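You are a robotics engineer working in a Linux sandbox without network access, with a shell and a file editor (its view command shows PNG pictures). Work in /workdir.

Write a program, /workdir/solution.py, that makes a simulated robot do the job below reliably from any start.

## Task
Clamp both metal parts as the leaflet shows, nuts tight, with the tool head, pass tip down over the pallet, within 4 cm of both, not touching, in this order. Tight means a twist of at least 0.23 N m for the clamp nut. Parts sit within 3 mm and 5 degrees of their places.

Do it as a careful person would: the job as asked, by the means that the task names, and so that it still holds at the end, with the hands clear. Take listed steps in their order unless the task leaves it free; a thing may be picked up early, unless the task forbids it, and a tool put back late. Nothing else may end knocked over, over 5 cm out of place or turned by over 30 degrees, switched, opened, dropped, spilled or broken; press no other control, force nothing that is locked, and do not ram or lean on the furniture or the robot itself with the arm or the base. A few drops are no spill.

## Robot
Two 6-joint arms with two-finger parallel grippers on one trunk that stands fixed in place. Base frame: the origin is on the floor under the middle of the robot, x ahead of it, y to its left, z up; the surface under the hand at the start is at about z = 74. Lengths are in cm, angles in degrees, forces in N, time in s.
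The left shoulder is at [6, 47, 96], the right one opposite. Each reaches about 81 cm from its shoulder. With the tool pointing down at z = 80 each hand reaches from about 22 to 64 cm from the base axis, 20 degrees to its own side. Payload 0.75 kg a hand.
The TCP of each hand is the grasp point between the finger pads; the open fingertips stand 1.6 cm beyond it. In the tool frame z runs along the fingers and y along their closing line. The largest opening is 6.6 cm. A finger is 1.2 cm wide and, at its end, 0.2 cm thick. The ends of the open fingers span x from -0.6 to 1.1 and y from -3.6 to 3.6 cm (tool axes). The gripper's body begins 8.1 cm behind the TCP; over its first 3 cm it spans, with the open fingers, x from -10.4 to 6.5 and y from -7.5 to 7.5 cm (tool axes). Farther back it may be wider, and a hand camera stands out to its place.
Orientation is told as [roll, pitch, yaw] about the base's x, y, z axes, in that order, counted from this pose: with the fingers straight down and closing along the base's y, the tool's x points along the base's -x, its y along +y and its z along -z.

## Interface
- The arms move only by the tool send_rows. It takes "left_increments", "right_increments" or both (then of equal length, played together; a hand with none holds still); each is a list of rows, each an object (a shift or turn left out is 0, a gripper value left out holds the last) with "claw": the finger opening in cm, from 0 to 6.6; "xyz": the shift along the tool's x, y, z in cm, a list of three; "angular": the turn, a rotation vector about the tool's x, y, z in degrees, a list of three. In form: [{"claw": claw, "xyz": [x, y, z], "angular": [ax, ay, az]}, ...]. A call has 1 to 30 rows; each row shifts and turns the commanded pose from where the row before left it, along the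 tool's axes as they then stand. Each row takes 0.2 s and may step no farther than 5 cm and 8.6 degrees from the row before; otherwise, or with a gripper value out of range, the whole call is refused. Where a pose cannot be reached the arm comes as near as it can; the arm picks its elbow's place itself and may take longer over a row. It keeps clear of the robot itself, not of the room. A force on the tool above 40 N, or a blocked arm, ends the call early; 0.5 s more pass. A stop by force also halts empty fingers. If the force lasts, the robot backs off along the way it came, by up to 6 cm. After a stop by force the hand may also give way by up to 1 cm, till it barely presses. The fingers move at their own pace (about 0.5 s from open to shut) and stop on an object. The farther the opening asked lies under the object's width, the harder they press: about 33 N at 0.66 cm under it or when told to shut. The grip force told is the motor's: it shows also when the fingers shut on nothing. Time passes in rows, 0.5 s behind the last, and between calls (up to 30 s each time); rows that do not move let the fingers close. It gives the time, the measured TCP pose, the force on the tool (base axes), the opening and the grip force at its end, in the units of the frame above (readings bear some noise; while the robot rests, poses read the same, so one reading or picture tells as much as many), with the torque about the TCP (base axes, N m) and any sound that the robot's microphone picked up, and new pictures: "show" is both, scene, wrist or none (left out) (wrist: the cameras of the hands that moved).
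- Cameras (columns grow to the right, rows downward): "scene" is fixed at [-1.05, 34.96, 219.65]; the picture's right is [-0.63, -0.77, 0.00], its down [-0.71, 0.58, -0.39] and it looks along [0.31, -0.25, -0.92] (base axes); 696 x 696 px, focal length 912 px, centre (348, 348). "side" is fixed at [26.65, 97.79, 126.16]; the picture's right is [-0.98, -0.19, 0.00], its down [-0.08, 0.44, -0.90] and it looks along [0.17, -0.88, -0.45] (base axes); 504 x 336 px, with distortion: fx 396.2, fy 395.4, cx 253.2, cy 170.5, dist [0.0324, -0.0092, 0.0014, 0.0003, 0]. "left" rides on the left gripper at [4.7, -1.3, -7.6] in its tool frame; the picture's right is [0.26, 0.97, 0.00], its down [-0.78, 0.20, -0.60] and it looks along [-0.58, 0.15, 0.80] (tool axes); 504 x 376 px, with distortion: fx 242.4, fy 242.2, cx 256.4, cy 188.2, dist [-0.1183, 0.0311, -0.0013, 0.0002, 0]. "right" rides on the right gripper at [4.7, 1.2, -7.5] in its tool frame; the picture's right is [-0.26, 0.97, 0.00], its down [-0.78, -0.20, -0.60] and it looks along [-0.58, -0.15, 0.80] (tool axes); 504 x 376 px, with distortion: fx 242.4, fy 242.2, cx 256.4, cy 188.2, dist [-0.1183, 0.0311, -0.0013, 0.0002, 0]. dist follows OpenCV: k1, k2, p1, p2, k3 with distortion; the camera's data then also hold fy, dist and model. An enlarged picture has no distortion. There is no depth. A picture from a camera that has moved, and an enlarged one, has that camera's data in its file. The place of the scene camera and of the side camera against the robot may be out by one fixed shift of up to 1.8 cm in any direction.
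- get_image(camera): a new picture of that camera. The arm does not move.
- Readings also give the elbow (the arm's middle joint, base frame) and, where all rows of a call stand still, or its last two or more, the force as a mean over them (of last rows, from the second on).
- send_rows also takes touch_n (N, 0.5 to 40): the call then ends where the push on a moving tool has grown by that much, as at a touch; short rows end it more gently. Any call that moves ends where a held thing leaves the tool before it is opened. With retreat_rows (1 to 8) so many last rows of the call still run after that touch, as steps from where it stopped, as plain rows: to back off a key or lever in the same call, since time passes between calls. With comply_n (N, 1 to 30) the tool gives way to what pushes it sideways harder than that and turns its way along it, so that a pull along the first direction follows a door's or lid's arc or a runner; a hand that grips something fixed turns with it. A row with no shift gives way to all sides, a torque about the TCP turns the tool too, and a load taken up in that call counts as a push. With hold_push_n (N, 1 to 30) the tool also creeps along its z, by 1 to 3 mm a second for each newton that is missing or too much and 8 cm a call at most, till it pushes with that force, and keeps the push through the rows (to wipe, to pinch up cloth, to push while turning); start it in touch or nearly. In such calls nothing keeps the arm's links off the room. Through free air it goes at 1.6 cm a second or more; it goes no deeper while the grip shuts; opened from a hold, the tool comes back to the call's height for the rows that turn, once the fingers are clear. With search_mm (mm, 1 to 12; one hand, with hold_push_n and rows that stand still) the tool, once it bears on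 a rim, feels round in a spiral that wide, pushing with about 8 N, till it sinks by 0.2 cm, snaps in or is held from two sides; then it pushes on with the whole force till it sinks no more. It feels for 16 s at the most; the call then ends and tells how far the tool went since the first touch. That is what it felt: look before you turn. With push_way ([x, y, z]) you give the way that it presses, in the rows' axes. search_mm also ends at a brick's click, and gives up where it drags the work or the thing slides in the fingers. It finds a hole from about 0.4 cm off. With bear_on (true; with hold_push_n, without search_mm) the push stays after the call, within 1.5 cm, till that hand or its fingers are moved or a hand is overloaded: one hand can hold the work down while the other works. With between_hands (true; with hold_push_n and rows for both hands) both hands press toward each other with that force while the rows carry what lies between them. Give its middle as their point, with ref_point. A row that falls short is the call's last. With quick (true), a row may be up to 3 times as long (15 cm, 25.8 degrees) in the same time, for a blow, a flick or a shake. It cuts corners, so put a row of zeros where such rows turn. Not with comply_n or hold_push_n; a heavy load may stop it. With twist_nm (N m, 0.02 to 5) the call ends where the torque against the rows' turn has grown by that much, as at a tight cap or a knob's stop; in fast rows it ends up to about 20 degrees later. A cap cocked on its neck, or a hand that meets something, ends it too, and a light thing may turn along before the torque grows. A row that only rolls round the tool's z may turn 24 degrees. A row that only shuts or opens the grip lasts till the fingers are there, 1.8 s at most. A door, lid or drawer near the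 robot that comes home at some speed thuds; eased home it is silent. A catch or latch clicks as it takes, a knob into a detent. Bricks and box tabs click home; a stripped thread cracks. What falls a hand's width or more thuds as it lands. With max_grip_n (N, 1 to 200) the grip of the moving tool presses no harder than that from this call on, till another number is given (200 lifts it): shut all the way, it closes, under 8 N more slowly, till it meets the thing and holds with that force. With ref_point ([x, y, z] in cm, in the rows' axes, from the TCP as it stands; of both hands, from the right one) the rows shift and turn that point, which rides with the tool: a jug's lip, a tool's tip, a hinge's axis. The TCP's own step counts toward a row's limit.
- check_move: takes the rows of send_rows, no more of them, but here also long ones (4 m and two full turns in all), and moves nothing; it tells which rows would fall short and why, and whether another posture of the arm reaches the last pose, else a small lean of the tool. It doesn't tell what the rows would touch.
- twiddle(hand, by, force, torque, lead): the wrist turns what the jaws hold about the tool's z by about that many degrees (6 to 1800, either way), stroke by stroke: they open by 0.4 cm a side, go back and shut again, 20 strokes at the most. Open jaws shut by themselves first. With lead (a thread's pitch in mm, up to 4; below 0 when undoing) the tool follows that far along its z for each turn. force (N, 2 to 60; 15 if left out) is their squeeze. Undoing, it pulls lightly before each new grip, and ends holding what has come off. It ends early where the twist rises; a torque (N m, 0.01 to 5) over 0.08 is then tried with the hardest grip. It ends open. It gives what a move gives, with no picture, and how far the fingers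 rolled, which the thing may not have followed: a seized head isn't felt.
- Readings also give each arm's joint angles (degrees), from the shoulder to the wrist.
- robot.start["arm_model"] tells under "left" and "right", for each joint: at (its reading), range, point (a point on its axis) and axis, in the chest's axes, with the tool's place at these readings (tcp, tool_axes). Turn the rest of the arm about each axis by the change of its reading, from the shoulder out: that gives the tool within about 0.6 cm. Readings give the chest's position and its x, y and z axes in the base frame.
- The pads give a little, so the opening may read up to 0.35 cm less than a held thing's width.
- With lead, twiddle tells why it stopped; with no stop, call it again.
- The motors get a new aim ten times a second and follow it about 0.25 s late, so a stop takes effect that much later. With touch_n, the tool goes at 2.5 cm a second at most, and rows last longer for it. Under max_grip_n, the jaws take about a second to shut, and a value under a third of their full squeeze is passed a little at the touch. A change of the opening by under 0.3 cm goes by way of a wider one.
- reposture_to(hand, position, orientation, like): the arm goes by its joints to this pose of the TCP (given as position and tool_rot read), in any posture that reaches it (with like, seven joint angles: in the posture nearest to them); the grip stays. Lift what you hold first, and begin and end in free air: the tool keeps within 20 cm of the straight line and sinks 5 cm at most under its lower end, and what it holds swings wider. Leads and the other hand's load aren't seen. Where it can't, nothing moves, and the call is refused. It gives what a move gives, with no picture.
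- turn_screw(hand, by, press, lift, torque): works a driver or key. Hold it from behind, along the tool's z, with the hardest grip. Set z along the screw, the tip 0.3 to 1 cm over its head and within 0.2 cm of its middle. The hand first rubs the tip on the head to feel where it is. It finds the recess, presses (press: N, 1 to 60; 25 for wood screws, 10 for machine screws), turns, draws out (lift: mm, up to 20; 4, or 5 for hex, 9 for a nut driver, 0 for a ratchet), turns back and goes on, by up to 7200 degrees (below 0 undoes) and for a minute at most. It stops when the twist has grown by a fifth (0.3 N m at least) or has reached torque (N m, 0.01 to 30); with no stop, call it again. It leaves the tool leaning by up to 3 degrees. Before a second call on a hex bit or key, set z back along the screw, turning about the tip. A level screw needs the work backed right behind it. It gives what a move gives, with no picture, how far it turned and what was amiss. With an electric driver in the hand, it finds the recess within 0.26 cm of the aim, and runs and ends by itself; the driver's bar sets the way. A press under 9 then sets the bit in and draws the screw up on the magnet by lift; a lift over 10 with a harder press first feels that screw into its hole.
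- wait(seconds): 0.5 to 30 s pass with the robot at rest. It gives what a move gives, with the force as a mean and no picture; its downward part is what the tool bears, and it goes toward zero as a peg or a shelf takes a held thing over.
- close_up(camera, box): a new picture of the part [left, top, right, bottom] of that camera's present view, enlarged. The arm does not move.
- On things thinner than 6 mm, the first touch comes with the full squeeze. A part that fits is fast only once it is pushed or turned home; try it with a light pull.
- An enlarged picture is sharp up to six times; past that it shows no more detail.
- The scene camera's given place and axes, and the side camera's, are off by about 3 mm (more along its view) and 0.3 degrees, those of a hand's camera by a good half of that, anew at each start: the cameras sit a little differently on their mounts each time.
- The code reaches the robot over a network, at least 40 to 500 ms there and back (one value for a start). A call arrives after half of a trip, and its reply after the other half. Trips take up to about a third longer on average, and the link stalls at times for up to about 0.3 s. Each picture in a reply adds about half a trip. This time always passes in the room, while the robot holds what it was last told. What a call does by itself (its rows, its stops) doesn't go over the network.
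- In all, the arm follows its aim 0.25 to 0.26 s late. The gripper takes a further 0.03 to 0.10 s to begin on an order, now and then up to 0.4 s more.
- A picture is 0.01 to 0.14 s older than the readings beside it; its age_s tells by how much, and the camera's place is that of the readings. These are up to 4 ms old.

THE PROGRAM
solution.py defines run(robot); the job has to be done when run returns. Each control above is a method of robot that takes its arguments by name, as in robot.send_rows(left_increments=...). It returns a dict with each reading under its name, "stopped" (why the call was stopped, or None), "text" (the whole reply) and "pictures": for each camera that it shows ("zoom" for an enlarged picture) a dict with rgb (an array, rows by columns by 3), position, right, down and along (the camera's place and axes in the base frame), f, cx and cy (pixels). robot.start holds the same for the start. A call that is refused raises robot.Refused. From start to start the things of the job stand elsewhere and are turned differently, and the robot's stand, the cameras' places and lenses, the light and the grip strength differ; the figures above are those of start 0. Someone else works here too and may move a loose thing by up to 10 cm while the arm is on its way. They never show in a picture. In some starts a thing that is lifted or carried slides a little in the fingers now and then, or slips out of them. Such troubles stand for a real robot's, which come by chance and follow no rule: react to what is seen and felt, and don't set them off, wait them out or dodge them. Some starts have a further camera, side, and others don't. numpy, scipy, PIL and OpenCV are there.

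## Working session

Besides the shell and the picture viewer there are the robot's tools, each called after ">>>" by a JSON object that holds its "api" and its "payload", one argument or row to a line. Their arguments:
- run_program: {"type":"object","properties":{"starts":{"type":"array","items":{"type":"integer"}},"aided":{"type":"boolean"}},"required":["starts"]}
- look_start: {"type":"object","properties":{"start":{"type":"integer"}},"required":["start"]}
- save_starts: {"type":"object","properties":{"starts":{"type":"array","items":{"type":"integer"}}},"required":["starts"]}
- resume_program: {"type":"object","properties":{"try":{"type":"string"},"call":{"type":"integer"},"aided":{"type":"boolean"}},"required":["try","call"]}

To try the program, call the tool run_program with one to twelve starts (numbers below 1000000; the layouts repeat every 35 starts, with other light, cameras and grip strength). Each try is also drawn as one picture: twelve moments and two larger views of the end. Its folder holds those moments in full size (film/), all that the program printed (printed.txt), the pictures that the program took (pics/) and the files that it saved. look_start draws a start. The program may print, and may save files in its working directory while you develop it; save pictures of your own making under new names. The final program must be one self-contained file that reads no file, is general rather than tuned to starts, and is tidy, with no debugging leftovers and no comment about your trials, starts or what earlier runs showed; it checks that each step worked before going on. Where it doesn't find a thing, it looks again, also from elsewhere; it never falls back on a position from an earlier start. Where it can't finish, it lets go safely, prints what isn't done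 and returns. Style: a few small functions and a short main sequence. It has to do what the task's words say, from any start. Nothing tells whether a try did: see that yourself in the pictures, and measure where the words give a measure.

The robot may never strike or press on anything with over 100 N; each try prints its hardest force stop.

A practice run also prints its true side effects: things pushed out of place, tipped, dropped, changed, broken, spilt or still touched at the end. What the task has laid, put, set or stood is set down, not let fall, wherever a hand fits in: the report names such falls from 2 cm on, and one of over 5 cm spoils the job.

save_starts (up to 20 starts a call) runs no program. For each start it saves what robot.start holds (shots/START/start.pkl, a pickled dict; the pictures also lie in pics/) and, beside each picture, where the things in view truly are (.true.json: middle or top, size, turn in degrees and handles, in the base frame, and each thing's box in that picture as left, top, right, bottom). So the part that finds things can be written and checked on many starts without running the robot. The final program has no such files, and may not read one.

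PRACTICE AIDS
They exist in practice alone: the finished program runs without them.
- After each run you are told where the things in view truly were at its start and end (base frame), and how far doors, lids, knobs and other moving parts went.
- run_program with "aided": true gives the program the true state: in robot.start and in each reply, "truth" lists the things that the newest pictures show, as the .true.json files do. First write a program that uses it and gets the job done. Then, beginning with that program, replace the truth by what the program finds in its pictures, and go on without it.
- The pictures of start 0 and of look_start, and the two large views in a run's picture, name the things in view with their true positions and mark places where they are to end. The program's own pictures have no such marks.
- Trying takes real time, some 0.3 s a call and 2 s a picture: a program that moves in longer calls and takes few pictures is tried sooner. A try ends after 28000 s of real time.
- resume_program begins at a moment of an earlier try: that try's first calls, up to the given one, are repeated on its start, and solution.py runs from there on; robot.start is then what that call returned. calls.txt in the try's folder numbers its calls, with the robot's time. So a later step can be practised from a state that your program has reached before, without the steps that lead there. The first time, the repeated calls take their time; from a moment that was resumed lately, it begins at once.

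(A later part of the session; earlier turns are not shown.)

```bash
cd /workdir; cat src/d_view.py src/e_arm.py
```

```text
# ---------------------------------------------------------------- pictures and fitting

class View:
    """A picture without distortion, where its camera stood, and the things that stood in the way."""

    def __init__(self, picture, camera, blockers=()):
        self.camera, self.blockers = camera, list(blockers)
        self.f, self.centre = picture['f'], np.array([picture['cx'], picture['cy']]) - 0.5
        self.rgb = picture['rgb']
        self.size = np.array(self.rgb.shape[1::-1])
        light = np.log(self.rgb.astype(np.float32) + 14)
        red, green, blue = cv2.split(light)
        self.tones = cv2.GaussianBlur(cv2.merge([(red + green + blue) / 3, red - blue, green - (red + blue) / 2]),
                                      (0, 0), 0.7)

    @property
    def eye(self):
        return self.camera[:3, 3]

    def within(self, frame):
        """The same view, with all its poses told in this frame."""
        view, back = copy.copy(self), inverse(frame)
        view.camera = back @ self.camera
        view.blockers = [(shape, back @ place, margin) for shape, place, margin in self.blockers]
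        return view

    def project(self, points):
        local = apply(inverse(self.camera), points)
        return self.centre + self.f * local[..., :2] / np.maximum(local[..., 2:], 1e-3)

    def on_level(self, pixels, z):
        """Where the rays through these pixels come down to the height z."""
        flat = (np.asarray(pixels, float) - self.centre) / self.f
        rays = np.concatenate([flat, np.ones_like(flat[..., :1])], -1) @ self.camera[:3, :3].T
        return self.eye + rays * (z - self.eye[2]) / np.minimum(rays[..., 2:], -1e-3)

    def sample(self, image, pixels):
        grid = np.ascontiguousarray(pixels, np.float32).reshape(len(pixels), -1, 2)
        values = cv2.remap(image, grid, None, cv2.INTER_LINEAR, borderMode=cv2.BORDER_REPLICATE)
        return values.reshape(pixels.shape[:-1] + image.shape[2:])

    def sees(self, points):
        pixels = self.project(points)
        seen = ((pixels > 2) & (pixels < self.size - 3)).all(1)
        for shape, place, margin in self.blockers:
            back = inverse(place)
            seen[seen] = ~shape.hides(apply(back, points[seen]), apply(back, self.eye), margin)
        return seen

    def outline(self, shape, place, mask=None):
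        """A mask of the pixels that the shape covers."""
        mask = np.zeros(self.rgb.shape[:2], np.uint8) if mask is None else mask
        for corners in shape.corners:
            points = apply(place, corners)
            if ((points - self.eye) @ axis(self.camera, 2)).min() > 0.3:
                pixels = np.clip(self.project(points), -4000, 4000)
                cv2.fillConvexPoly(mask, cv2.convexHull(np.round(pixels).astype(np.int32)), 1)
        return mask

    def open_pixels(self, margin):
        """A mask of the pixels that nothing known stands before."""
        mask = np.zeros(self.rgb.shape[:2], np.uint8)
        for shape, place, _ in self.blockers:
            self.outline(shape, place, mask)
        return 1 - cv2.dilate(mask, np.ones((2 * margin + 1,) * 2))

    def chart(self, image, grid):
        """The image's values at a grid of points, and which of them it shows."""
        pixels = self.project(grid)
        inside = ((pixels > 1) & (pixels < self.size - 2)).all(-1)
        return self.sample(image, pixels), inside & (self.sample(self.open_pixels(6), pixels) > 0)

    def edges(self, shape, place):
        """The shape's edge points that show here: in the shape's frame, as pixels, and their normals."""
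        points, tangents = shape.edges(apply(inverse(place), self.eye))
        seen = self.sees(apply(place, points))
        points, tangents = points[seen], tangents[seen]
        pixels = self.project(apply(place, points))
        along = unit(self.project(apply(place, points + 0.01 * tangents)) - pixels)
        return points, pixels, along[:, ::-1] * (1, -1)

    def steps(self, pixels, normals, reach):
        """How clearly an edge lies across each normal, at whole pixels from -reach to reach along it."""
        offsets = np.arange(-reach - 1, reach + 2)[None, :, None]
        line = pixels[:, None] + offsets * normals[:, None]
        side = (normals[:, ::-1] * (1.2, -1.2))[:, None]
        left, middle, right = (self.sample(self.tones, line + k * side) for k in (-1, 0, 1))
        mean = (left + middle + right) / 3
        across = np.linalg.norm(mean[:, 2:] - mean[:, :-2], axis=2) / 2
        lengthwise = np.linalg.norm((right - left)[:, 1:-1], axis=2) / 2.4
        return across * across ** 2 / (across ** 2 + 2 * lengthwise ** 2 + 1e-9)

    def nearest_edges(self, pixels, normals, reach):
        """For each normal: the offset of the likeliest edge on it, and how clear that edge is (0 to 1)."""
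        steps = self.steps(pixels, normals, int(reach) + 2)
        before, here, after = steps[:, :-2], steps[:, 1:-1], steps[:, 2:]
        offsets = np.arange(here.shape[1]) - here.shape[1] // 2
        offsets = offsets + 0.5 * (after - before) / np.maximum(2 * here - before - after, 1e-6)
        clear = np.where((here >= before) & (here > after), here ** 2 / (here ** 2 + FAINT ** 2), 0)
        best = np.argmax(clear * here ** 0.3 * np.exp(-(offsets / reach) ** 2), axis=1)
        rows = np.arange(len(best))
        return np.clip(offsets[rows, best], -reach - 2, reach + 2), clear[rows, best]


FAINT = 0.025


def camera_of(picture):
    axes = np.column_stack([picture['right'], picture['down'], picture['along']])
    return pose(picture['position'], Rotation.from_matrix(axes).as_matrix())


@dataclass
class Fit:
    """A shape's fitted pose, the share of its edge points that found an edge, and their number."""
    place: np.ndarray
    support: float
    count: int
    information: np.ndarray = None
    pivot: np.ndarray = None


def fit(shape, place, views, spread, pivot=None, reaches=(8, 6, 4, 3, 2, 2, 1.5, 1.5)):
    """Move the shape till its edges lie on those in the views.

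    spread tells how far it may be off: three shifts and three turns about the pivot, in base axes.
    """
    pivot = place[:3, 3] if pivot is None else pivot
    prior = np.diag(1 / np.asarray(spread, float) ** 2)
    motion, information = np.zeros(6), np.zeros((6, 6))
    for reach in reaches:
        moved = about(pivot, motion) @ place
        rows = [edge_rows(shape, moved, view, pivot + motion[:3], reach) for view in views]
        slopes, offsets, clear = (np.concatenate(part) for part in zip(*rows))
        if len(offsets) < 6:
            return Fit(place, 0.0, len(offsets), information)
        step = np.zeros(6)
        trust = min(1.0, 60 / len(offsets)) / (0.25 * reach) ** 2
        for _ in range(4):
            weights = trust * clear / (1 + ((offsets - slopes @ step) / (0.5 * reach)) ** 2) ** 2
            information = (slopes.T * weights) @ slopes
            step = np.linalg.solve(information + prior, slopes.T @ (weights * offsets) - prior @ motion)
        motion += step
    support = np.mean(clear * np.exp(-((offsets - slopes @ step) / 1.2) ** 2))
    return Fit(about(pivot, motion) @ place, support, len(offsets), information)


def edge_rows(shape, place, view, pivot, reach):
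    """For each edge point: how a motion shifts it along its normal, how far off its edge is, and how clear."""
    points, pixels, normals = view.edges(shape, place)
    if not len(points):
        return np.zeros((0, 6)), np.zeros(0), np.zeros(0)
    points = apply(place, points)
    depth = (points - view.eye) @ view.camera[:3, 2]
    slant = -(normals * (pixels - view.centre)).sum(1) / view.f
    pull = np.c_[normals, slant] @ view.camera[:3, :3].T * (view.f / depth)[:, None]
    return (np.c_[pull, np.radians(np.cross(points - pivot, pull))], *view.nearest_edges(pixels, normals, reach))


def best_shifts(shape, place, view, reach, count=1):
    """The shifts in the picture, up to reach pixels, that lay the shape's edges best on the picture's."""
    _, pixels, normals = view.edges(shape, place)
    if len(pixels) < 6:
        return []
    keep = slice(None, None, max(1, len(pixels) // 200))
    pixels, normals = pixels[keep], normals[keep]
    stride = max(1.0, reach / 16)
    smooth = cv2.GaussianBlur(view.tones, (0, 0), 0.7 * stride)
    slope_x, slope_y = (cv2.Sobel(smooth, cv2.CV_32F, *order, scale=stride / 8) for order in ((1, 0), (0, 1)))
    line = np.arange(-reach, reach + 0.1, stride)
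    shifts = np.stack(np.meshgrid(line, line), -1).reshape(-1, 2)
    spots = pixels[:, None] + shifts
    gx, gy = view.sample(slope_x, spots), view.sample(slope_y, spots)
    across = ((gx * normals[:, None, :1] + gy * normals[:, None, 1:]) ** 2).sum(2)
    total = (gx ** 2 + gy ** 2).sum(2)
    score = ((2 * across - total) / (total + (1.5 * FAINT) ** 2)).mean(0).reshape(len(line), -1).astype(np.float32)
    peaks = np.flatnonzero(score == cv2.dilate(score, np.ones((5, 5))))
    return [(score.flat[k], shifts[k]) for k in peaks[np.argsort(-score.flat[peaks])][:count]]


def moved_in_view(view, place, pixels, level=True):
    """The pose moved so that it shows shifted by these pixels: along its level, or else across the view."""
    there = view.project(spot(place)) + pixels
    if level:
        return pose(view.on_level(there, place[2, 3]), place[:3, :3])
    depth = (spot(place) - view.eye) @ axis(view.camera, 2)
    return pose(view.camera[:3, :2] @ pixels * depth / view.f) @ place


def find_slabs(signs, grid, size, yaws):
    """Where a rectangle of this size lies best on the pluses of a chart, with minuses round it. Best first."""
    step = grid[1, 0, 0] - grid[0, 0, 0]
    line = np.arange(-24, 24.01, step)
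    found = []
    for yaw in yaws:
        local = np.abs(apply(turn(z=-yaw), stack(line[:, None], line[None], 0)))[..., :2]
        outside = np.max(local - np.array(size) / 2, -1)
        kernel = np.select([outside < 0, outside < 3], [1, -1]).astype(np.float32)
        score = cv2.filter2D(signs.astype(np.float32), -1, kernel, borderType=cv2.BORDER_CONSTANT)
        best = np.unravel_index(score.argmax(), score.shape)
        found.append((score[best] / np.abs(kernel).sum(), pose(grid[best]) @ turn(z=yaw)))
    return sorted(found, key=lambda item: -item[0])


# ---------------------------------------------------------------- arms

UPPER_ARM, FOREARM, WRIST, CRANK = 30.59, 30.0, 19.97, 11.3
LIMITS = np.array([[-170, 170], [-100, 67], [24, 165], [-120, 120], [12, 122], [-170, 170]])
MOUNTS = {'left': pose((4.712, -1.251, -7.471)) @ turn(-31.168, -23.956, 72.464),
          'right': pose((4.727, 1.252, -7.599)) @ turn(-25.667, -33.353, 100.806)}
OPEN = 6.6


def tool_at(shoulder, joints):
    """The tool's pose. The joints: waist, shoulder, elbow, forearm roll, wrist pitch, twist."""
    waist, lift, bend, roll, pitch, twist = np.moveaxis(joints, -1, 0)
    elbow = pose(shoulder) @ turn(z=waist) @ turn(y=lift + CRANK - 90) @ shift(x=UPPER_ARM) @ turn(y=bend - CRANK)
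    return elbow @ shift(x=FOREARM) @ turn(x=roll) @ turn(y=pitch) @ shift(x=WRIST) @ turn(x=twist) @ turn(y=90)


def posture(shoulder, tool):
    """The joints' angles, axes and places for a pose of the tool; beyond its reach the elbow is straight."""
    x, y, z = (axis(tool, k) for k in range(3))
    wrist = spot(tool) - WRIST * z
    arm = wrist - shoulder
    span = length(arm)
    slope = np.arcsin(arm[..., 2] / span)
    upper, fore = (np.arccos(np.clip((a * a + span * span - b * b) / (2 * a * span), -1, 1))
                   for a, b in ((UPPER_ARM, FOREARM), (FOREARM, UPPER_ARM)))
    out = unit(arm * (1, 1, 0))
    side = np.cross(UP, out)
    forearm = out * np.cos(fore - slope)[..., None] - UP * np.sin(fore - slope)[..., None]
    joints = stack(heading(arm), 90 - CRANK - np.degrees(slope + upper), np.degrees(upper + fore) + CRANK,
                   np.degrees(np.arctan2(dot(z, side), -dot(z, np.cross(forearm, side)))), angle(z, forearm),
                   np.degrees(np.arctan2(dot(forearm, y), -dot(forearm, x))))
    axes = stack(UP, side, side, forearm, unit(np.cross(forearm, z)), z)
    return joints, axes, stack(shoulder, shoulder, wrist - FOREARM * forearm, wrist, wrist, wrist)


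def read_pose(reply, side):
    rotation = Rotation.from_euler('xyz', reply[side + '_tool_rot'], degrees=True).as_matrix()
    return pose(reply[side + '_position'], rotation @ np.diag([-1.0, 1.0, -1.0]))


class Misreading:
    """How the hand truly lies against its reading. A Kalman filter learns it from views of the pallet.

    Its state: turns about the joints' axes at the tool, offsets of the joints, of the base and of the tool,
    and a rest that holds only near the pose of the last view.
    """
    SPREAD = np.array([1, 1.5, 1.5, 3.5, 1.5, 1.5] + [0.3] * 6 + [2, 2, 0.4, 0.4, 0.4, 3]
                      + [0.15] * 3 + [0.3] * 3 + [0.15] * 3 + [0.4] * 3)
    MIDDLE = np.array([45.0, 0.0, 80.0])

    def __init__(self, shoulder):
        self.shoulder, self.last = shoulder, np.eye(4)
        self.state, self.doubt = np.zeros(30), np.diag(self.SPREAD ** 2)

    def nearness(self, read):
        return np.exp(-distance(read, self.last) / 25 - turn_between(read, self.last) / 90)

    def slopes(self, read, nearness):
        _, axes, points = posture(self.shoulder, read)
        swing = np.radians(np.cross(axes, spot(read)[..., None] - points, axis=-2))
        own, none = read[..., :3, :3], 0 * read[..., :3, :3]
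        same = none + np.eye(3)
        lever = np.radians(np.cross(same, (spot(read) - self.MIDDLE)[..., None], axis=-2))
        near = same * np.asarray(nearness)[..., None, None]
        return np.block([[0 * axes, swing, same, lever, own, none, near, none],
                         [axes, axes, none, same, none, own, none, near]])

    def true(self, read):
        return about(spot(read), self.slopes(read, self.nearness(read)) @ self.state) @ read

    def reading(self, true, rounds=3):
        read = true
        for _ in range(rounds):
            read = read @ inverse(self.true(read)) @ true
        return read

    def spread(self, read):
        """How unsure the true pose is: three shifts and three turns."""
        nearness = self.nearness(read)
        slopes = self.slopes(read, nearness)
        return np.sqrt(np.diag(slopes @ self.doubt @ slopes.T) + (1 - nearness ** 2) * self.SPREAD[24:] ** 2)

    def drop_base_offset(self):
        """Forget the base's offset along the table, and tell how all that was seen moves with that."""
        offset = self.state[12:18] * (1, 1, 0, 0, 0, 1)
        self.state[12:18] -= offset
        return inverse(about(self.MIDDLE, offset))

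    def learn(self, read, true, information, pivot):
        """Take in that the hand truly lay there; the information is about its motion round the pivot."""
        keep = np.r_[np.ones(24), np.full(6, self.nearness(read))]
        self.state, self.last = self.state * keep, read
        self.doubt = self.doubt * np.outer(keep, keep) + np.diag((1 - keep ** 2) * self.SPREAD ** 2)
        believed = self.true(read)
        miss = np.r_[spot(true) - spot(believed), turn_of(true @ inverse(believed))]
        carry = np.eye(6)
        carry[:3, 3:] = np.radians(np.cross(np.eye(3), pivot - spot(believed))).T
        noise = np.linalg.inv(carry.T @ information @ carry + 1e-3 * np.eye(6)) + np.diag([0.02] * 3 + [0.06] * 3) ** 2
        slopes = self.slopes(read, 1.0)
        gain = self.doubt @ slopes.T @ np.linalg.inv(slopes @ self.doubt @ slopes.T + noise)
        self.state, self.doubt = self.state + gain @ miss, self.doubt - gain @ slopes @ self.doubt


class Arm:
    """One arm with its gripper and camera. Poses given to it are true ones; aim and read are the robot's."""

    def __init__(self, robot, side):
        self.robot, self.side = robot, side
        self.sign = 1 if side == 'left' else -1
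        self.shoulder = np.array([6.0, 47.0 * self.sign, 96.0])
        self.misreading, self.mount = Misreading(self.shoulder), MOUNTS[side]
        self.lens = robot.start['pictures'][side]
        self.take(robot.start)
        self.aim, self.slack = self.read, np.zeros(6)
        self.told_mount = inverse(self.read) @ camera_of(self.lens)

    def take(self, reply):
        self.reply, self.read = reply, read_pose(reply, self.side)
        self.width = reply[self.side + '_grip_width']

    @property
    def tool(self):
        return self.misreading.true(self.read)

    def joints(self, read):
        return posture(self.shoulder, read)[0]

    def lag(self, joints, slack):
        """How far the joints trail their aims; slack runs from -1 to 1 with the way they last moved."""
        load = length((spot(tool_at(self.shoulder, joints)) - self.shoulder)[..., :2])[..., None] / 20 - 1.55
        bias = np.array([0, 0, 0.1, 0, -0.1, 0]) + load * np.array([0, -0.55, 0, 0, 0, 0])
        return bias + slack * (np.array([0.17, 0.8, 0.35, 0.08, 0.15, 0.08]) + load * np.array([0, 0.3, 0, 0, 0, 0]))

    def play(self, aims, claw=None, **options):
        """Send the arm through these aims. Tells why it stopped, if it did."""
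        steps = []
        for before, after in zip([self.aim, *aims], aims):
            count = int(max(distance(before, after) / 4.8, turn_between(before, after) / 8.3)) + 1
            steps.extend(blend(before, after, np.arange(1, count + 1) / count))
        for first in range(0, len(steps), 30):
            batch = np.array(steps[first:first + 30])
            moves = inverse(np.array([self.aim, *batch[:-1]])) @ batch
            rows = [{'xyz': spot(move).tolist(), 'angular': turn_of(move).tolist()} for move in moves]
            if claw is not None:
                rows[0]['claw'] = float(np.clip(claw, 0, OPEN))
            self.take(self.robot.send_rows(**{self.side + '_increments': rows}, **options))
            self.aim = batch[-1]
            if self.reply['stopped']:
                self.aim, self.slack = self.read, np.zeros(6)
                return self.reply['stopped']
        return None

    def follow(self, path, claw=None, pressing=False, **options):
        """Move along a path of readings, leading each joint by its friction."""
        joints = self.joints(np.array([self.read, *path]))
        joints[:, 2] = np.maximum(joints[:, 2], LIMITS[2, 0] - 6)
        marks, slacks = joints[0], []
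        for now in joints[1:]:
            moved = np.abs(now - marks) > 0.07
            self.slack, marks = np.where(moved, np.sign(now - marks), self.slack), np.where(moved, now, marks)
            slacks.append(self.slack)
        aims = tool_at(self.shoulder, joints[1:] + self.lag(joints[1:], np.array(slacks)))
        stopped = self.play([*aims, aims[-1]], claw, **options)
        if not stopped and not pressing:
            self.resync()
        return stopped

    def resync(self):
        """With the hand in free air, its aim lies as far from its reading as the friction tells."""
        joints = self.joints(self.read)
        self.aim = tool_at(self.shoulder, joints + self.lag(joints, self.slack))

    def grip(self, width, **options):
        self.play([self.aim] * 3, width, **options)

    def swing(self, start, end, step=3.5):
        """Readings on the way that the joints take from one pose to another, the height changing evenly."""
        joints = self.joints(np.array([start, end]))
        shares = np.linspace(0, 1, 41)
        poses = tool_at(self.shoulder, joints[0] + np.outer(shares, joints[1] - joints[0]))
        pace = max(distance(poses[:-1], poses[1:]).max() / step, turn_between(poses[:-1], poses[1:]).max() / 7.5)
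        count = int(40 * pace) + 1
        shares = np.arange(1, count + 1) / count
        poses = tool_at(self.shoulder, joints[0] + np.outer(shares, joints[1] - joints[0]))
        poses[:, 2, 3] = start[2, 3] + shares * (end[2, 3] - start[2, 3])
        return poses

    def look(self, points=None, blockers=()):
        """A picture that these points fill, or the whole view."""
        size = np.array(self.lens['rgb'].shape[1::-1], float)
        low, high = np.zeros(2), size
        if points is not None:
            local = apply(inverse(self.tool @ self.mount), points)
            flat = local[:, :2] / np.maximum(local[:, 2:], 1)
            flat *= 1 + self.lens['dist'][0] * np.minimum(dot(flat, flat), 1)[:, None]
            pixels = np.clip(flat * self.lens['f'] + (self.lens['cx'], self.lens['cy']), 0, size)
            half = size / 2 * np.clip(np.max(np.ptp(pixels, axis=0) / size), 0.2, 1)
            low = np.clip((pixels.min(0) + pixels.max(0)) / 2 - half, 0, size - 2 * half)
            high = low + 2 * half
        picture = self.robot.close_up(camera=self.side, box=[int(c) for c in (*low, *high)])['pictures']['zoom']
        self.read = camera_of(picture) @ inverse(self.told_mount)
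        return View(picture, self.tool @ self.mount, [(hand_shape(self.width), self.tool, 0.1), *blockers])
```

```bash
cd /workdir; cat src/f_bench.py src/g_pallet.py src/h_kinds.py src/i_plan.py
```

```text
# ---------------------------------------------------------------- the bench and moving over it

class Relief:
    """The height of what stands on the table: finely for the fingers, and with more room for the rest."""
    CORNER, STEP, CELLS = np.array([10.0, -85.0]), 0.25, np.array([380, 680])

    def __init__(self, placed):
        self.height = np.full(self.CELLS, TABLE, np.float32)
        for shape, place in placed:
            for corners, planes in zip(shape.corners, shape.solids):
                self.add(apply(place, corners), planes @ inverse(place))
        self.fine, self.wide = (cv2.dilate(self.height, cv2.getStructuringElement(cv2.MORPH_ELLIPSE, (n, n)))
                                for n in (3, 11))

    def add(self, corners, planes):
        low, high = self.cell(corners.min(0)), self.cell(corners.max(0)) + 1
        xs, ys = (self.CORNER[k] + self.STEP * np.arange(low[k], high[k]) for k in (0, 1))
        rest = stack(xs[:, None], ys[None], 1) @ planes[:, [0, 1, 3]].T - 0.08
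        ups = planes[:, 2]
        top = np.min(-rest[..., ups > 0.05] / ups[ups > 0.05], -1, initial=corners[:, 2].max())
        inside = (rest + top[..., None] * ups < 0.01).all(-1)
        patch = self.height[low[0]:high[0], low[1]:high[1]]
        patch[inside] = np.maximum(patch, top)[inside]

    def cell(self, points):
        return np.clip(np.rint((points[..., :2] - self.CORNER) / self.STEP).astype(int), 0, self.CELLS - 1)

    def over(self, points, layer):
        cells = self.cell(points)
        return points[..., 2] - layer[cells[..., 0], cells[..., 1]]

    def clearance(self, tools, width, load=None):
        """How far the hand, with the points of its load, stands over what is under it."""
        near = finger_points(width) if load is None else np.vstack([finger_points(width), load])
        return np.minimum(self.over(apply(tools, near), self.fine).min(-1),
                          self.over(apply(tools, body_points(width)), self.wide).min(-1) - 0.7)

    def headroom(self, tools, width, load):
        points = np.vstack([finger_points(width), body_points(width), *([] if load is None else [load])])
        return self.over(apply(tools, points), self.wide).min(-1)


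def round_section(width, back, count):
    corners = finger_section(width, back)
    return np.linspace(corners, np.roll(corners, 1, axis=1), count, endpoint=False).reshape(-1, 3)


def finger_points(width):
    return np.vstack([round_section(width, back, 2 + (back > 2)) for back in (0, 0.5, 1.1, 1.8, 2.6, 3.5)])


def body_points(width):
    blocks = [(np.linspace(-2, 3.5, 3), np.linspace(-7.5, 7.5, 8), (-8.1,)), ((5, 6.5), (-3, -1, 1, 3), (-7.2, -10)),
              (np.linspace(-11, -4, 4), np.linspace(-4, 4, 5), (-10.2,)), ((-11, 4), (-4, 0, 4), (-14.2, -19))]
    return np.vstack([round_section(width, back, 2) for back in (5, 7)]
                     + [list(itertools.product(*block)) for block in blocks])


@dataclass
class Bench:
    """All that is known: the pallet's pose, the fixtures as shapes with poses, the loose things, and the arms."""
    arms: list
    pallet: np.ndarray = None
    fixtures: list = field(default_factory=list)
    things: list = field(default_factory=list)

    def placed(self, without=None):
        return self.fixtures + [(thing.kind.shape, thing.place) for thing in self.things
                                if thing is not without and thing.place is not None]

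    def relief(self, without=None):
        return Relief(self.placed(without))


def stance(arm, point, lean=0.0, twist=0.0):
    """The tool at a point, pointing down but for its lean away from the shoulder."""
    point = np.asarray(point, float)
    return pose(point) @ turn(z=heading(point - arm.shoulder)) @ turn(y=180 - lean) @ turn(z=twist)


def strain(arm, tools):
    """How awkward these poses are for the arm: nothing in the middle of its ranges, infinite out of them."""
    joints = arm.joints(arm.misreading.reading(tools, 1))
    room = np.minimum(joints - LIMITS[:, 0], LIMITS[:, 1] - joints)
    return np.where(room.min(-1) > 0, np.sum(np.maximum(1 - room / (10, 10, 16, 40, 20, 40), 0) ** 2, -1), np.inf)


def line(start, end, step):
    count = int(max(distance(start, end) / step, turn_between(start, end) / (2.2 * step))) + 1
    return blend(start, end, np.arange(1, count + 1) / count)


def raised(tool, height):
    return shift(z=max(0.0, height - tool[2, 3])) @ tool


def travel(arm, goal, relief, load=None, claw=None):
    """Go to the goal, no higher than it takes to pass over all that stands on the way."""
    start, end = arm.read, arm.misreading.reading(goal)
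    for height in np.arange(min(start[2, 3], end[2, 3]), 118, 1.0):
        first, last = raised(start, height), raised(end, height)
        probe = arm.misreading.true(arm.swing(first, last, 1.5))
        if relief.headroom(probe, max(arm.width, claw or 0), load).min() > 1.2:
            break
    else:
        raise Failed('there is no free way for the hand')
    up = [*line(start, first, 3), first] if distance(start, first) > 0.1 else []
    down = [last, *line(last, end, 2.5)] if distance(last, end) > 0.1 else []
    if up and claw is not None:
        arm.follow(up)
        up = []
    stopped = arm.follow([*up, *arm.swing(first, last), *down], claw)
    if stopped:
        raise Failed(f'the {arm.side} arm was stopped on its way: {stopped}')


def glide(arm, goal, step=0.6, by_wrist=None, **options):
    """Go straight to a goal close by.

    by_wrist is a point that is to get there by a tilt of the wrist, whose joints have the least friction.
    """
    if by_wrist is not None:
        wrist, there = (apply(tool, (0, 0, -WRIST)) for tool in (arm.tool, goal))
        tilt = np.degrees(np.cross(UP, wrist - there) / (there - by_wrist)[2])
        goal = about(by_wrist, np.r_[0, 0, 0, tilt / max(1, length(tilt) / 1.5)]) @ goal
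    return arm.follow(line(arm.read, arm.misreading.reading(goal), step), **options)


def park(bench, arm):
    goal = stance(arm, (28, 52 * arm.sign, 100))
    if distance(arm.tool, goal) > 5:
        travel(arm, goal, bench.relief())


def take_turn(bench, arm):
    """Get the other arm out of this one's way."""
    for other in bench.arms:
        if other is not arm and other.tool[1, 3] * other.sign < 42:
            park(bench, other)


def viewpoint(arm, point, reach, relief, twist=None, lean=None):
    """A pose from which the camera sees the point past the fingers, from this far and as steeply as it can."""
    leans, twists = (grid.ravel() for grid in np.meshgrid(np.arange(-25, 56, 5.0), np.arange(-135, 136, 15.0)))
    ray = arm.mount[:3, :3] @ unit([0, -0.45, 1])
    tools = stance(arm, point, leans, twists) @ pose(-spot(arm.mount) - reach * ray)
    cost = angle(tools[:, :3, :3] @ ray, -UP) / 20 if lean is None else np.abs(leans - lean) / 10
    cost += np.abs(twists - 15 * arm.sign) / 150 if twist is None else np.abs(twists - twist) / 20
    cost += strain(arm, tools) + np.where(relief.headroom(tools, OPEN, None) > 2, 0, np.inf)
    return tools[cost.argmin()] if np.isfinite(cost.min()) else None


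# ---------------------------------------------------------------- finding the pallet and learning the hands

PALLET = pallet_shape()


def fit_hand(arm):
    """Learn from a picture of the open fingers how the camera sits on the gripper."""
    shape = hand_shape(arm.width)
    view = arm.look(apply(arm.tool, [(0, -4.6, 1.6), (0, 4.6, 1.6), (2, 0, -1)]))
    view.camera, view.blockers = arm.mount, []
    best = max((fit(shape, moved_in_view(view, np.eye(4), pixels, False), [view], [0.3] * 3 + [0.05] * 3, view.eye,
                    (8, 8, 6, 6, 4, 3, 2, 2, 1.5)) for _, pixels in best_shifts(shape, np.eye(4), view, 24, 3)),
               key=lambda found: found.support)
    if best.support > 0.6:
        arm.mount = inverse(best.place) @ arm.mount
    return best.support > 0.6


def fit_roughly_known(shape, place, view, spread, reach):
    """Fit a shape that may show up to reach pixels from where it is expected."""
    seen = view.edges(shape, place)[0]
    if len(seen) < 12:
        return Fit(place, 0.0, 0)
    starts = [pixels for _, pixels in best_shifts(shape, place, view, reach, 2)] if reach else [np.zeros(2)]
    middle = pose(apply(place, seen.mean(0)))
    fits = [fit(shape, moved_in_view(view, middle, pixels) @ inverse(middle) @ place, [view], spread, spot(middle))
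            for pixels in starts]
    best = max(fits, key=lambda found: found.support)
    best.pivot = spot(middle)
    return best


def find_pallet(view):
    """The pallet's pose as this view tells it, from its pale deck; None unless its edges agree."""
    grid = stack(np.arange(20, 60, 0.5)[:, None], np.arange(-45, 45, 0.5)[None], TABLE + DECK)
    pale, seen = view.chart(np.log(view.rgb[..., ::2].min(-1).astype(np.float32) + 10), grid)
    if seen.sum() < 2000:
        return None
    signs = seen * np.tanh((pale - np.percentile(pale[seen], 40) - 0.4) / 0.15)
    place = find_slabs(signs, grid, (38.4, 13), range(0, 180, 3))[0][1] @ shift(z=-DECK)
    worse, better = sorted((fit_roughly_known(PALLET, place @ turn(z=yaw), view, [1.5] * 3 + [3] * 3, 14)
                            for yaw in (0, 180)), key=lambda found: found.support)
    clear = better.support > max(0.6, worse.support + 0.05) and better.count > 250
    return better.place if clear else None


def sight_pallet(bench, arm, held=None, points=None):
    """Look at the pallet and learn from that how the hand truly lies. Gives the view, or None if that failed."""
    view = arm.look(points, [(shape, place, 0.15) for shape, place in bench.placed() if shape is not PALLET]
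                    + ([] if held is None else [(held.kind.shape, arm.tool @ held.grip, 0.25)]))
    spread, depth = arm.misreading.spread(arm.read), view.eye[2] - TABLE - DECK
    off, turned = spread[:3].max(), spread[3:].max()
    off += depth * np.radians(turned)
    found = fit_roughly_known(PALLET, bench.pallet, view, [2 * off] * 3 + [2 * turned] * 3,
                              min(48, max(8, 2.5 * off * view.f / depth)))
    note('pallet', arm.side, found.support, found.count, spot(found.place) - spot(bench.pallet), turn_of(found.place @ inverse(bench.pallet)), view=view, items=[(PALLET, found.place)])
    if found.support < 0.5 or found.count < 60:
        return None
    before = arm.tool
    arm.misreading.learn(arm.read, bench.pallet @ inverse(found.place) @ before, found.information, found.pivot)
    change = arm.tool @ inverse(before)
    view.camera = change @ view.camera
    return view


def locate_pallet(bench):
    for arm, x in itertools.product(bench.arms, (42, 35, 50)):
        take_turn(bench, arm)
        goal = viewpoint(arm, (x, 0, TABLE + DECK), 38, bench.relief(), twist=-40 * arm.sign)
        if goal is None:
            continue
        travel(arm, goal, bench.relief())
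        place = find_pallet(arm.look())
        if place is not None:
            bench.pallet = pose((*spot(place)[:2], TABLE)) @ turn(z=heading(axis(place, 0)))
            bench.fixtures.append((PALLET, bench.pallet))
            return arm
    raise Failed('the pallet is not to be seen')


def learn_hand(bench, arm):
    """Show the pallet to the hand's camera from several sides."""
    take_turn(bench, arm)
    middle, along = apply(bench.pallet, (0, 0, DECK)), axis(bench.pallet, 0) * np.sign(axis(bench.pallet, 0)[1])
    hand_known, sightings = False, 0
    for out, reach, twist, lean in ((6, 34, -40, 0), (12, 28, 45, -10), (10, 26, -110, 10), (2, 26, -15, 30),
                                    (12, 22, 0, 0)):
        goal = viewpoint(arm, middle + out * arm.sign * along, reach, bench.relief(), twist * arm.sign, lean)
        if goal is not None:
            travel(arm, goal, bench.relief(), claw=OPEN)
            hand_known = hand_known or fit_hand(arm)
            sightings += hand_known and sight_pallet(bench, arm) is not None
    if sightings < 2:
        raise Failed(f'the {arm.side} camera does not make out the pallet')


# ---------------------------------------------------------------- the loose things and how to hold them

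SPINS = turn(z=np.arange(0, 360, 15))
HALF_TURNS = turn(z=np.array([0, 180]))


class Kind:
    """A kind of loose thing: its shape, the turns that leave it the same, how it can rest and be held.

    A hold is a point between the fingers, the width there, and how far the fingertips reach past the point.
    """

    def __init__(self, name, shape, symmetries, rests, holds, leans):
        self.name, self.shape, self.symmetries = name, shape, symmetries
        self.round = len(symmetries) >= len(SPINS)
        self.points = np.vstack([shape.points, shape.extent()])[::3]
        low, high = shape.extent().min(0), shape.extent().max(0)
        self.middle, self.radius = (low + high) / 2, length(shape.extent() - (low + high) / 2).max()
        self.rests = [self.resting(turn(y=tilt), (0, 0, 0)) for tilt in rests]
        sideways = (0,) if self.round else (0, -6, 6, -12, 12)
        flips = (0,) if len(symmetries) > 1 else (0, 180)
        grasps = [(pose(point) @ turn(y=180 + lean) @ turn(x=side) @ turn(z=flip) @ shift(-0.3, 0, bite - 1.6), width)
                  for point, width, bite in holds for lean in leans for side in sideways for flip in flips]
        grasps = [(grasp, width) for grasp, width in grasps
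                  if shape.gap(apply(grasp, np.vstack([finger_points(width + 0.5), body_points(width)]))).min() > 0]
        self.grasps, self.widths = (np.array(part) for part in zip(*grasps))

    def resting(self, turned, point):
        """The pose, turned like that, with its middle over the point and its foot at the point's height."""
        middle = apply(turned, self.middle)
        return pose(point - stack(middle[0], middle[1], apply(turned, self.shape.extent())[:, 2].min())) @ turned


ANY_LEAN, UPRIGHT = np.arange(-180, 180, 7.5), np.arange(-45, 46, 7.5)
PIN = Kind('dowel pin', pin_shape(), np.vstack([SPINS, shift(z=2.6) @ turn(y=180) @ SPINS]), (0, 90),
           [((0, 0, 2.0), 1.2, 0.25)], np.arange(-52.5, 53, 7.5))
POST = Kind('heel post', post_shape(), SPINS, (0, 90, 180), [((0, 0, 1.9), 2.2, 0.3), ((0, 0, 0.5), 1.0, 0.2)], ANY_LEAN)
NUT = Kind('clamp nut', nut_shape(), SPINS, (0, 90, 180), [((0, 0, 2.0), 2.8, 0.8), ((0, 0, 0.6), 1.7, 0.3)], ANY_LEAN)
HUB = Kind('hub blank', hub_shape(), SPINS, (0,), [((0, 0, 2.6), 5.2, 0.5)], UPRIGHT)
INSERT = Kind('tread insert', insert_shape(), HALF_TURNS, (0,), [((0, 0, 1.3), 5.4, 0.5)], UPRIGHT)
LONG = Kind('long strap', strap_shape(4.1), np.eye(4)[None], (0,), [((-0.6, 0, 0.6), 2.4, 0.25)], UPRIGHT)
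SHORT = Kind('short strap', strap_shape(2.9), HALF_TURNS, (0,), [((0, 0, 0.6), 2.4, 0.25)], UPRIGHT)
TOOL = Kind('tool head', tool_shape(), SPINS, (90,), [((0, 0, 8.95), 4.6, 0.8)],
            np.r_[-75:-29:7.5, 30:76:7.5])
STOCK = {PIN: 2, POST: 2, NUT: 3, HUB: 1, INSERT: 1, LONG: 2, SHORT: 1, TOOL: 1}


@dataclass(eq=False)
class Thing:
    """A loose thing: its pose (None while it is held or lost), its pose in the hand, and whether it is fitted."""
    kind: Kind
    place: np.ndarray = None
    grip: np.ndarray = None
    fitted: bool = False

    @property
    def middle(self):
        return apply(self.place, self.kind.middle)


@dataclass(eq=False)
class Seat:
    """Where a thing belongs, in the pallet's frame, and how far above that it first meets its hole or pin."""
    kind: Kind
    place: np.ndarray
    entry: float


def seats():
    """The places on the pallet, in the leaflet's order."""
    strap = DECK + LEDGE
    return ([Seat(PIN, shift(x, 0, DECK - 1.4), 1.4) for x in PIN_HOLES]
            + [Seat(INSERT, shift(INSERT_MIDDLE, 0, DECK), 1.2), Seat(HUB, shift(HUB_PIN, 0, DECK), 1.2)]
            + [Seat(POST, shift(x, 0, DECK - 1.2), 1.2) for x in POST_HOLES]
            + [Seat(kind, shift(x, 0, strap) @ turn(z=yaw), STUD_TOP - strap)
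               for kind, x, yaw in zip((LONG, SHORT, LONG), STUDS, (0, 0, 180))]
            + [Seat(NUT, shift(x, 0, strap + 1.2), STUD_TOP - strap - 1.2) for x in STUDS])


# ---------------------------------------------------------------- choosing hands, grasps and stops on the way

MOVE_COST = 3.0


def tool_costs(arm, tools, widths, relief, rise, most_lean=56):
    """How bad each of these poses is for taking or leaving a thing, with a straight rise above it."""
    costs = np.full(len(tools), np.inf)
    lean, slant = angle(axis(tools, 2), -UP), np.abs(90 - angle(axis(tools, 1), UP))
    chosen = np.flatnonzero((lean < most_lean) & (slant < 14))
    if not len(chosen):
        return costs
    costs[chosen] = np.maximum(strain(arm, tools[chosen]), strain(arm, shift(z=rise) @ tools[chosen]))
    sight = angle(tools[:, :3, :3] @ unit((0.3, 0, 1.6) - spot(arm.mount)), -UP)
    costs += (lean / 32) ** 2 + (slant / 9) ** 2 + (np.maximum(sight - 35, 0) / 40) ** 2
    for width in np.unique(widths):
        chosen = np.flatnonzero(np.isfinite(costs) & (widths == width))
        tight, wide = (relief.clearance(tools[chosen], min(width + more, OPEN)) for more in (0.6, 1.8))
        room = relief.over(apply(tools[chosen], body_points(width)), relief.wide).min(-1)
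        costs[chosen] += np.where(tight < 0, np.inf, 0) + 1.5 * (wide < 0) + np.clip(2.2 - room, 0, 2) ** 2
    return costs


def grasp_costs(arm, kind, place, relief, rise=4.0, most_lean=56):
    """For each grasp of a thing at this pose: its least cost, and the tool's pose for that."""
    tools = place @ kind.symmetries @ kind.grasps[:, None]
    widths = np.repeat(kind.widths, tools.shape[1])
    costs = tool_costs(arm, tools.reshape(-1, 4, 4), widths, relief, rise, most_lean).reshape(tools.shape[:2])
    costs += np.abs(arm.joints(tools)[..., 5]) / 600
    return costs.min(1), tools[np.arange(len(tools)), costs.argmin(1)]


def free_spots(relief, radius, count=8):
    """Roomy spots on the table or on a board, first those that both hands reach."""
    room = np.zeros(relief.CELLS, np.float32)
    for level in (TABLE, TABLE + BOARD):
        flat = (np.abs(relief.height - level) < 0.2).astype(np.uint8)
        room = np.maximum(room, cv2.distanceTransform(flat, cv2.DIST_L2, 5) * relief.STEP)
    cells = np.stack(np.meshgrid(*(np.arange(0, n, 4) for n in relief.CELLS), indexing='ij'), -1).reshape(-1, 2)
    x, y = (relief.CORNER + relief.STEP * cells).T
    room, level = room[tuple(cells.T)], relief.height[tuple(cells.T)]
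    worth = np.minimum(room - radius, 4) - 0.12 * np.abs(y) - 0.1 * np.abs(x - 36)
    worth[(room < radius + 0.8) | (x < 27 + radius) | (x > 60) | (np.abs(y) > 60)] = -np.inf
    spots = []
    while len(spots) < count and np.isfinite(worth.max()):
        best = worth.argmax()
        spots.append(np.array([x[best], y[best], level[best]]))
        worth[np.hypot(x - x[best], y - y[best]) < 4 + 1.2 * len(spots)] = -np.inf
    return spots


def stopovers(kind, relief, start):
    """Poses in which the thing can be put down to be taken up anew."""
    tilted = angle(axis(start, 2), UP) > 30 and (kind is not PIN or angle(axis(start, 2), UP) < 150)
    poses = []
    for point in free_spots(relief, kind.radius):
        for rest in kind.rests[:2 if tilted else 1]:
            yaws = [0] if kind.round and rest[2, 2] > 0.9 else range(0, 180 if kind in (SHORT, INSERT) else 360, 30)
            poses.extend(pose(point) @ turn(z=yaw) @ rest for yaw in yaws)
    return poses


@dataclass
class Move:
    """One carry: the arm, the tool's pose for taking, the width it grips, and the stopover (None for the seat)."""
    cost: float
    arm: Arm
    tool: np.ndarray
    width: float
    stopover: np.ndarray


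def plan_move(bench, thing, seat):
    """The first carry of the cheapest series that brings the thing to its seat."""
    kind, relief = thing.kind, bench.relief(thing)

    def table(place, *limits):
        return [np.concatenate(part) for part in
                zip(*(grasp_costs(arm, kind, place, relief, *limits) for arm in bench.arms))]

    taking, tools = table(thing.place)
    if kind is NUT:
        leaving = 40 * table(bench.pallet @ seat.place @ shift(z=seat.entry), 2, 25)[0]
        leaving -= leaving.min() if np.isfinite(leaving.min()) else 0
    else:
        leaving = table(bench.pallet @ seat.place, seat.entry + 3, 47)[0]
    onward, targets = leaving, [None] * len(leaving)
    if (taking + leaving).min() > MOVE_COST + taking.min():
        poses = stopovers(kind, relief, thing.place)
        costs = np.array([table(place)[0] for place in poses]).reshape(len(poses), len(leaving))
        for _ in range(3 if poses else 0):
            via = costs + (costs + onward).min(1)[:, None] + MOVE_COST
            targets = [poses[k] if better else old
                       for k, better, old in zip(via.argmin(0), via.min(0) < onward, targets)]
            onward = np.minimum(onward, via.min(0))
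    best = np.argmin(taking + onward)
    return Move((taking + onward)[best], bench.arms[best // len(kind.grasps)], tools[best],
                kind.widths[best % len(kind.grasps)], targets[best])
```

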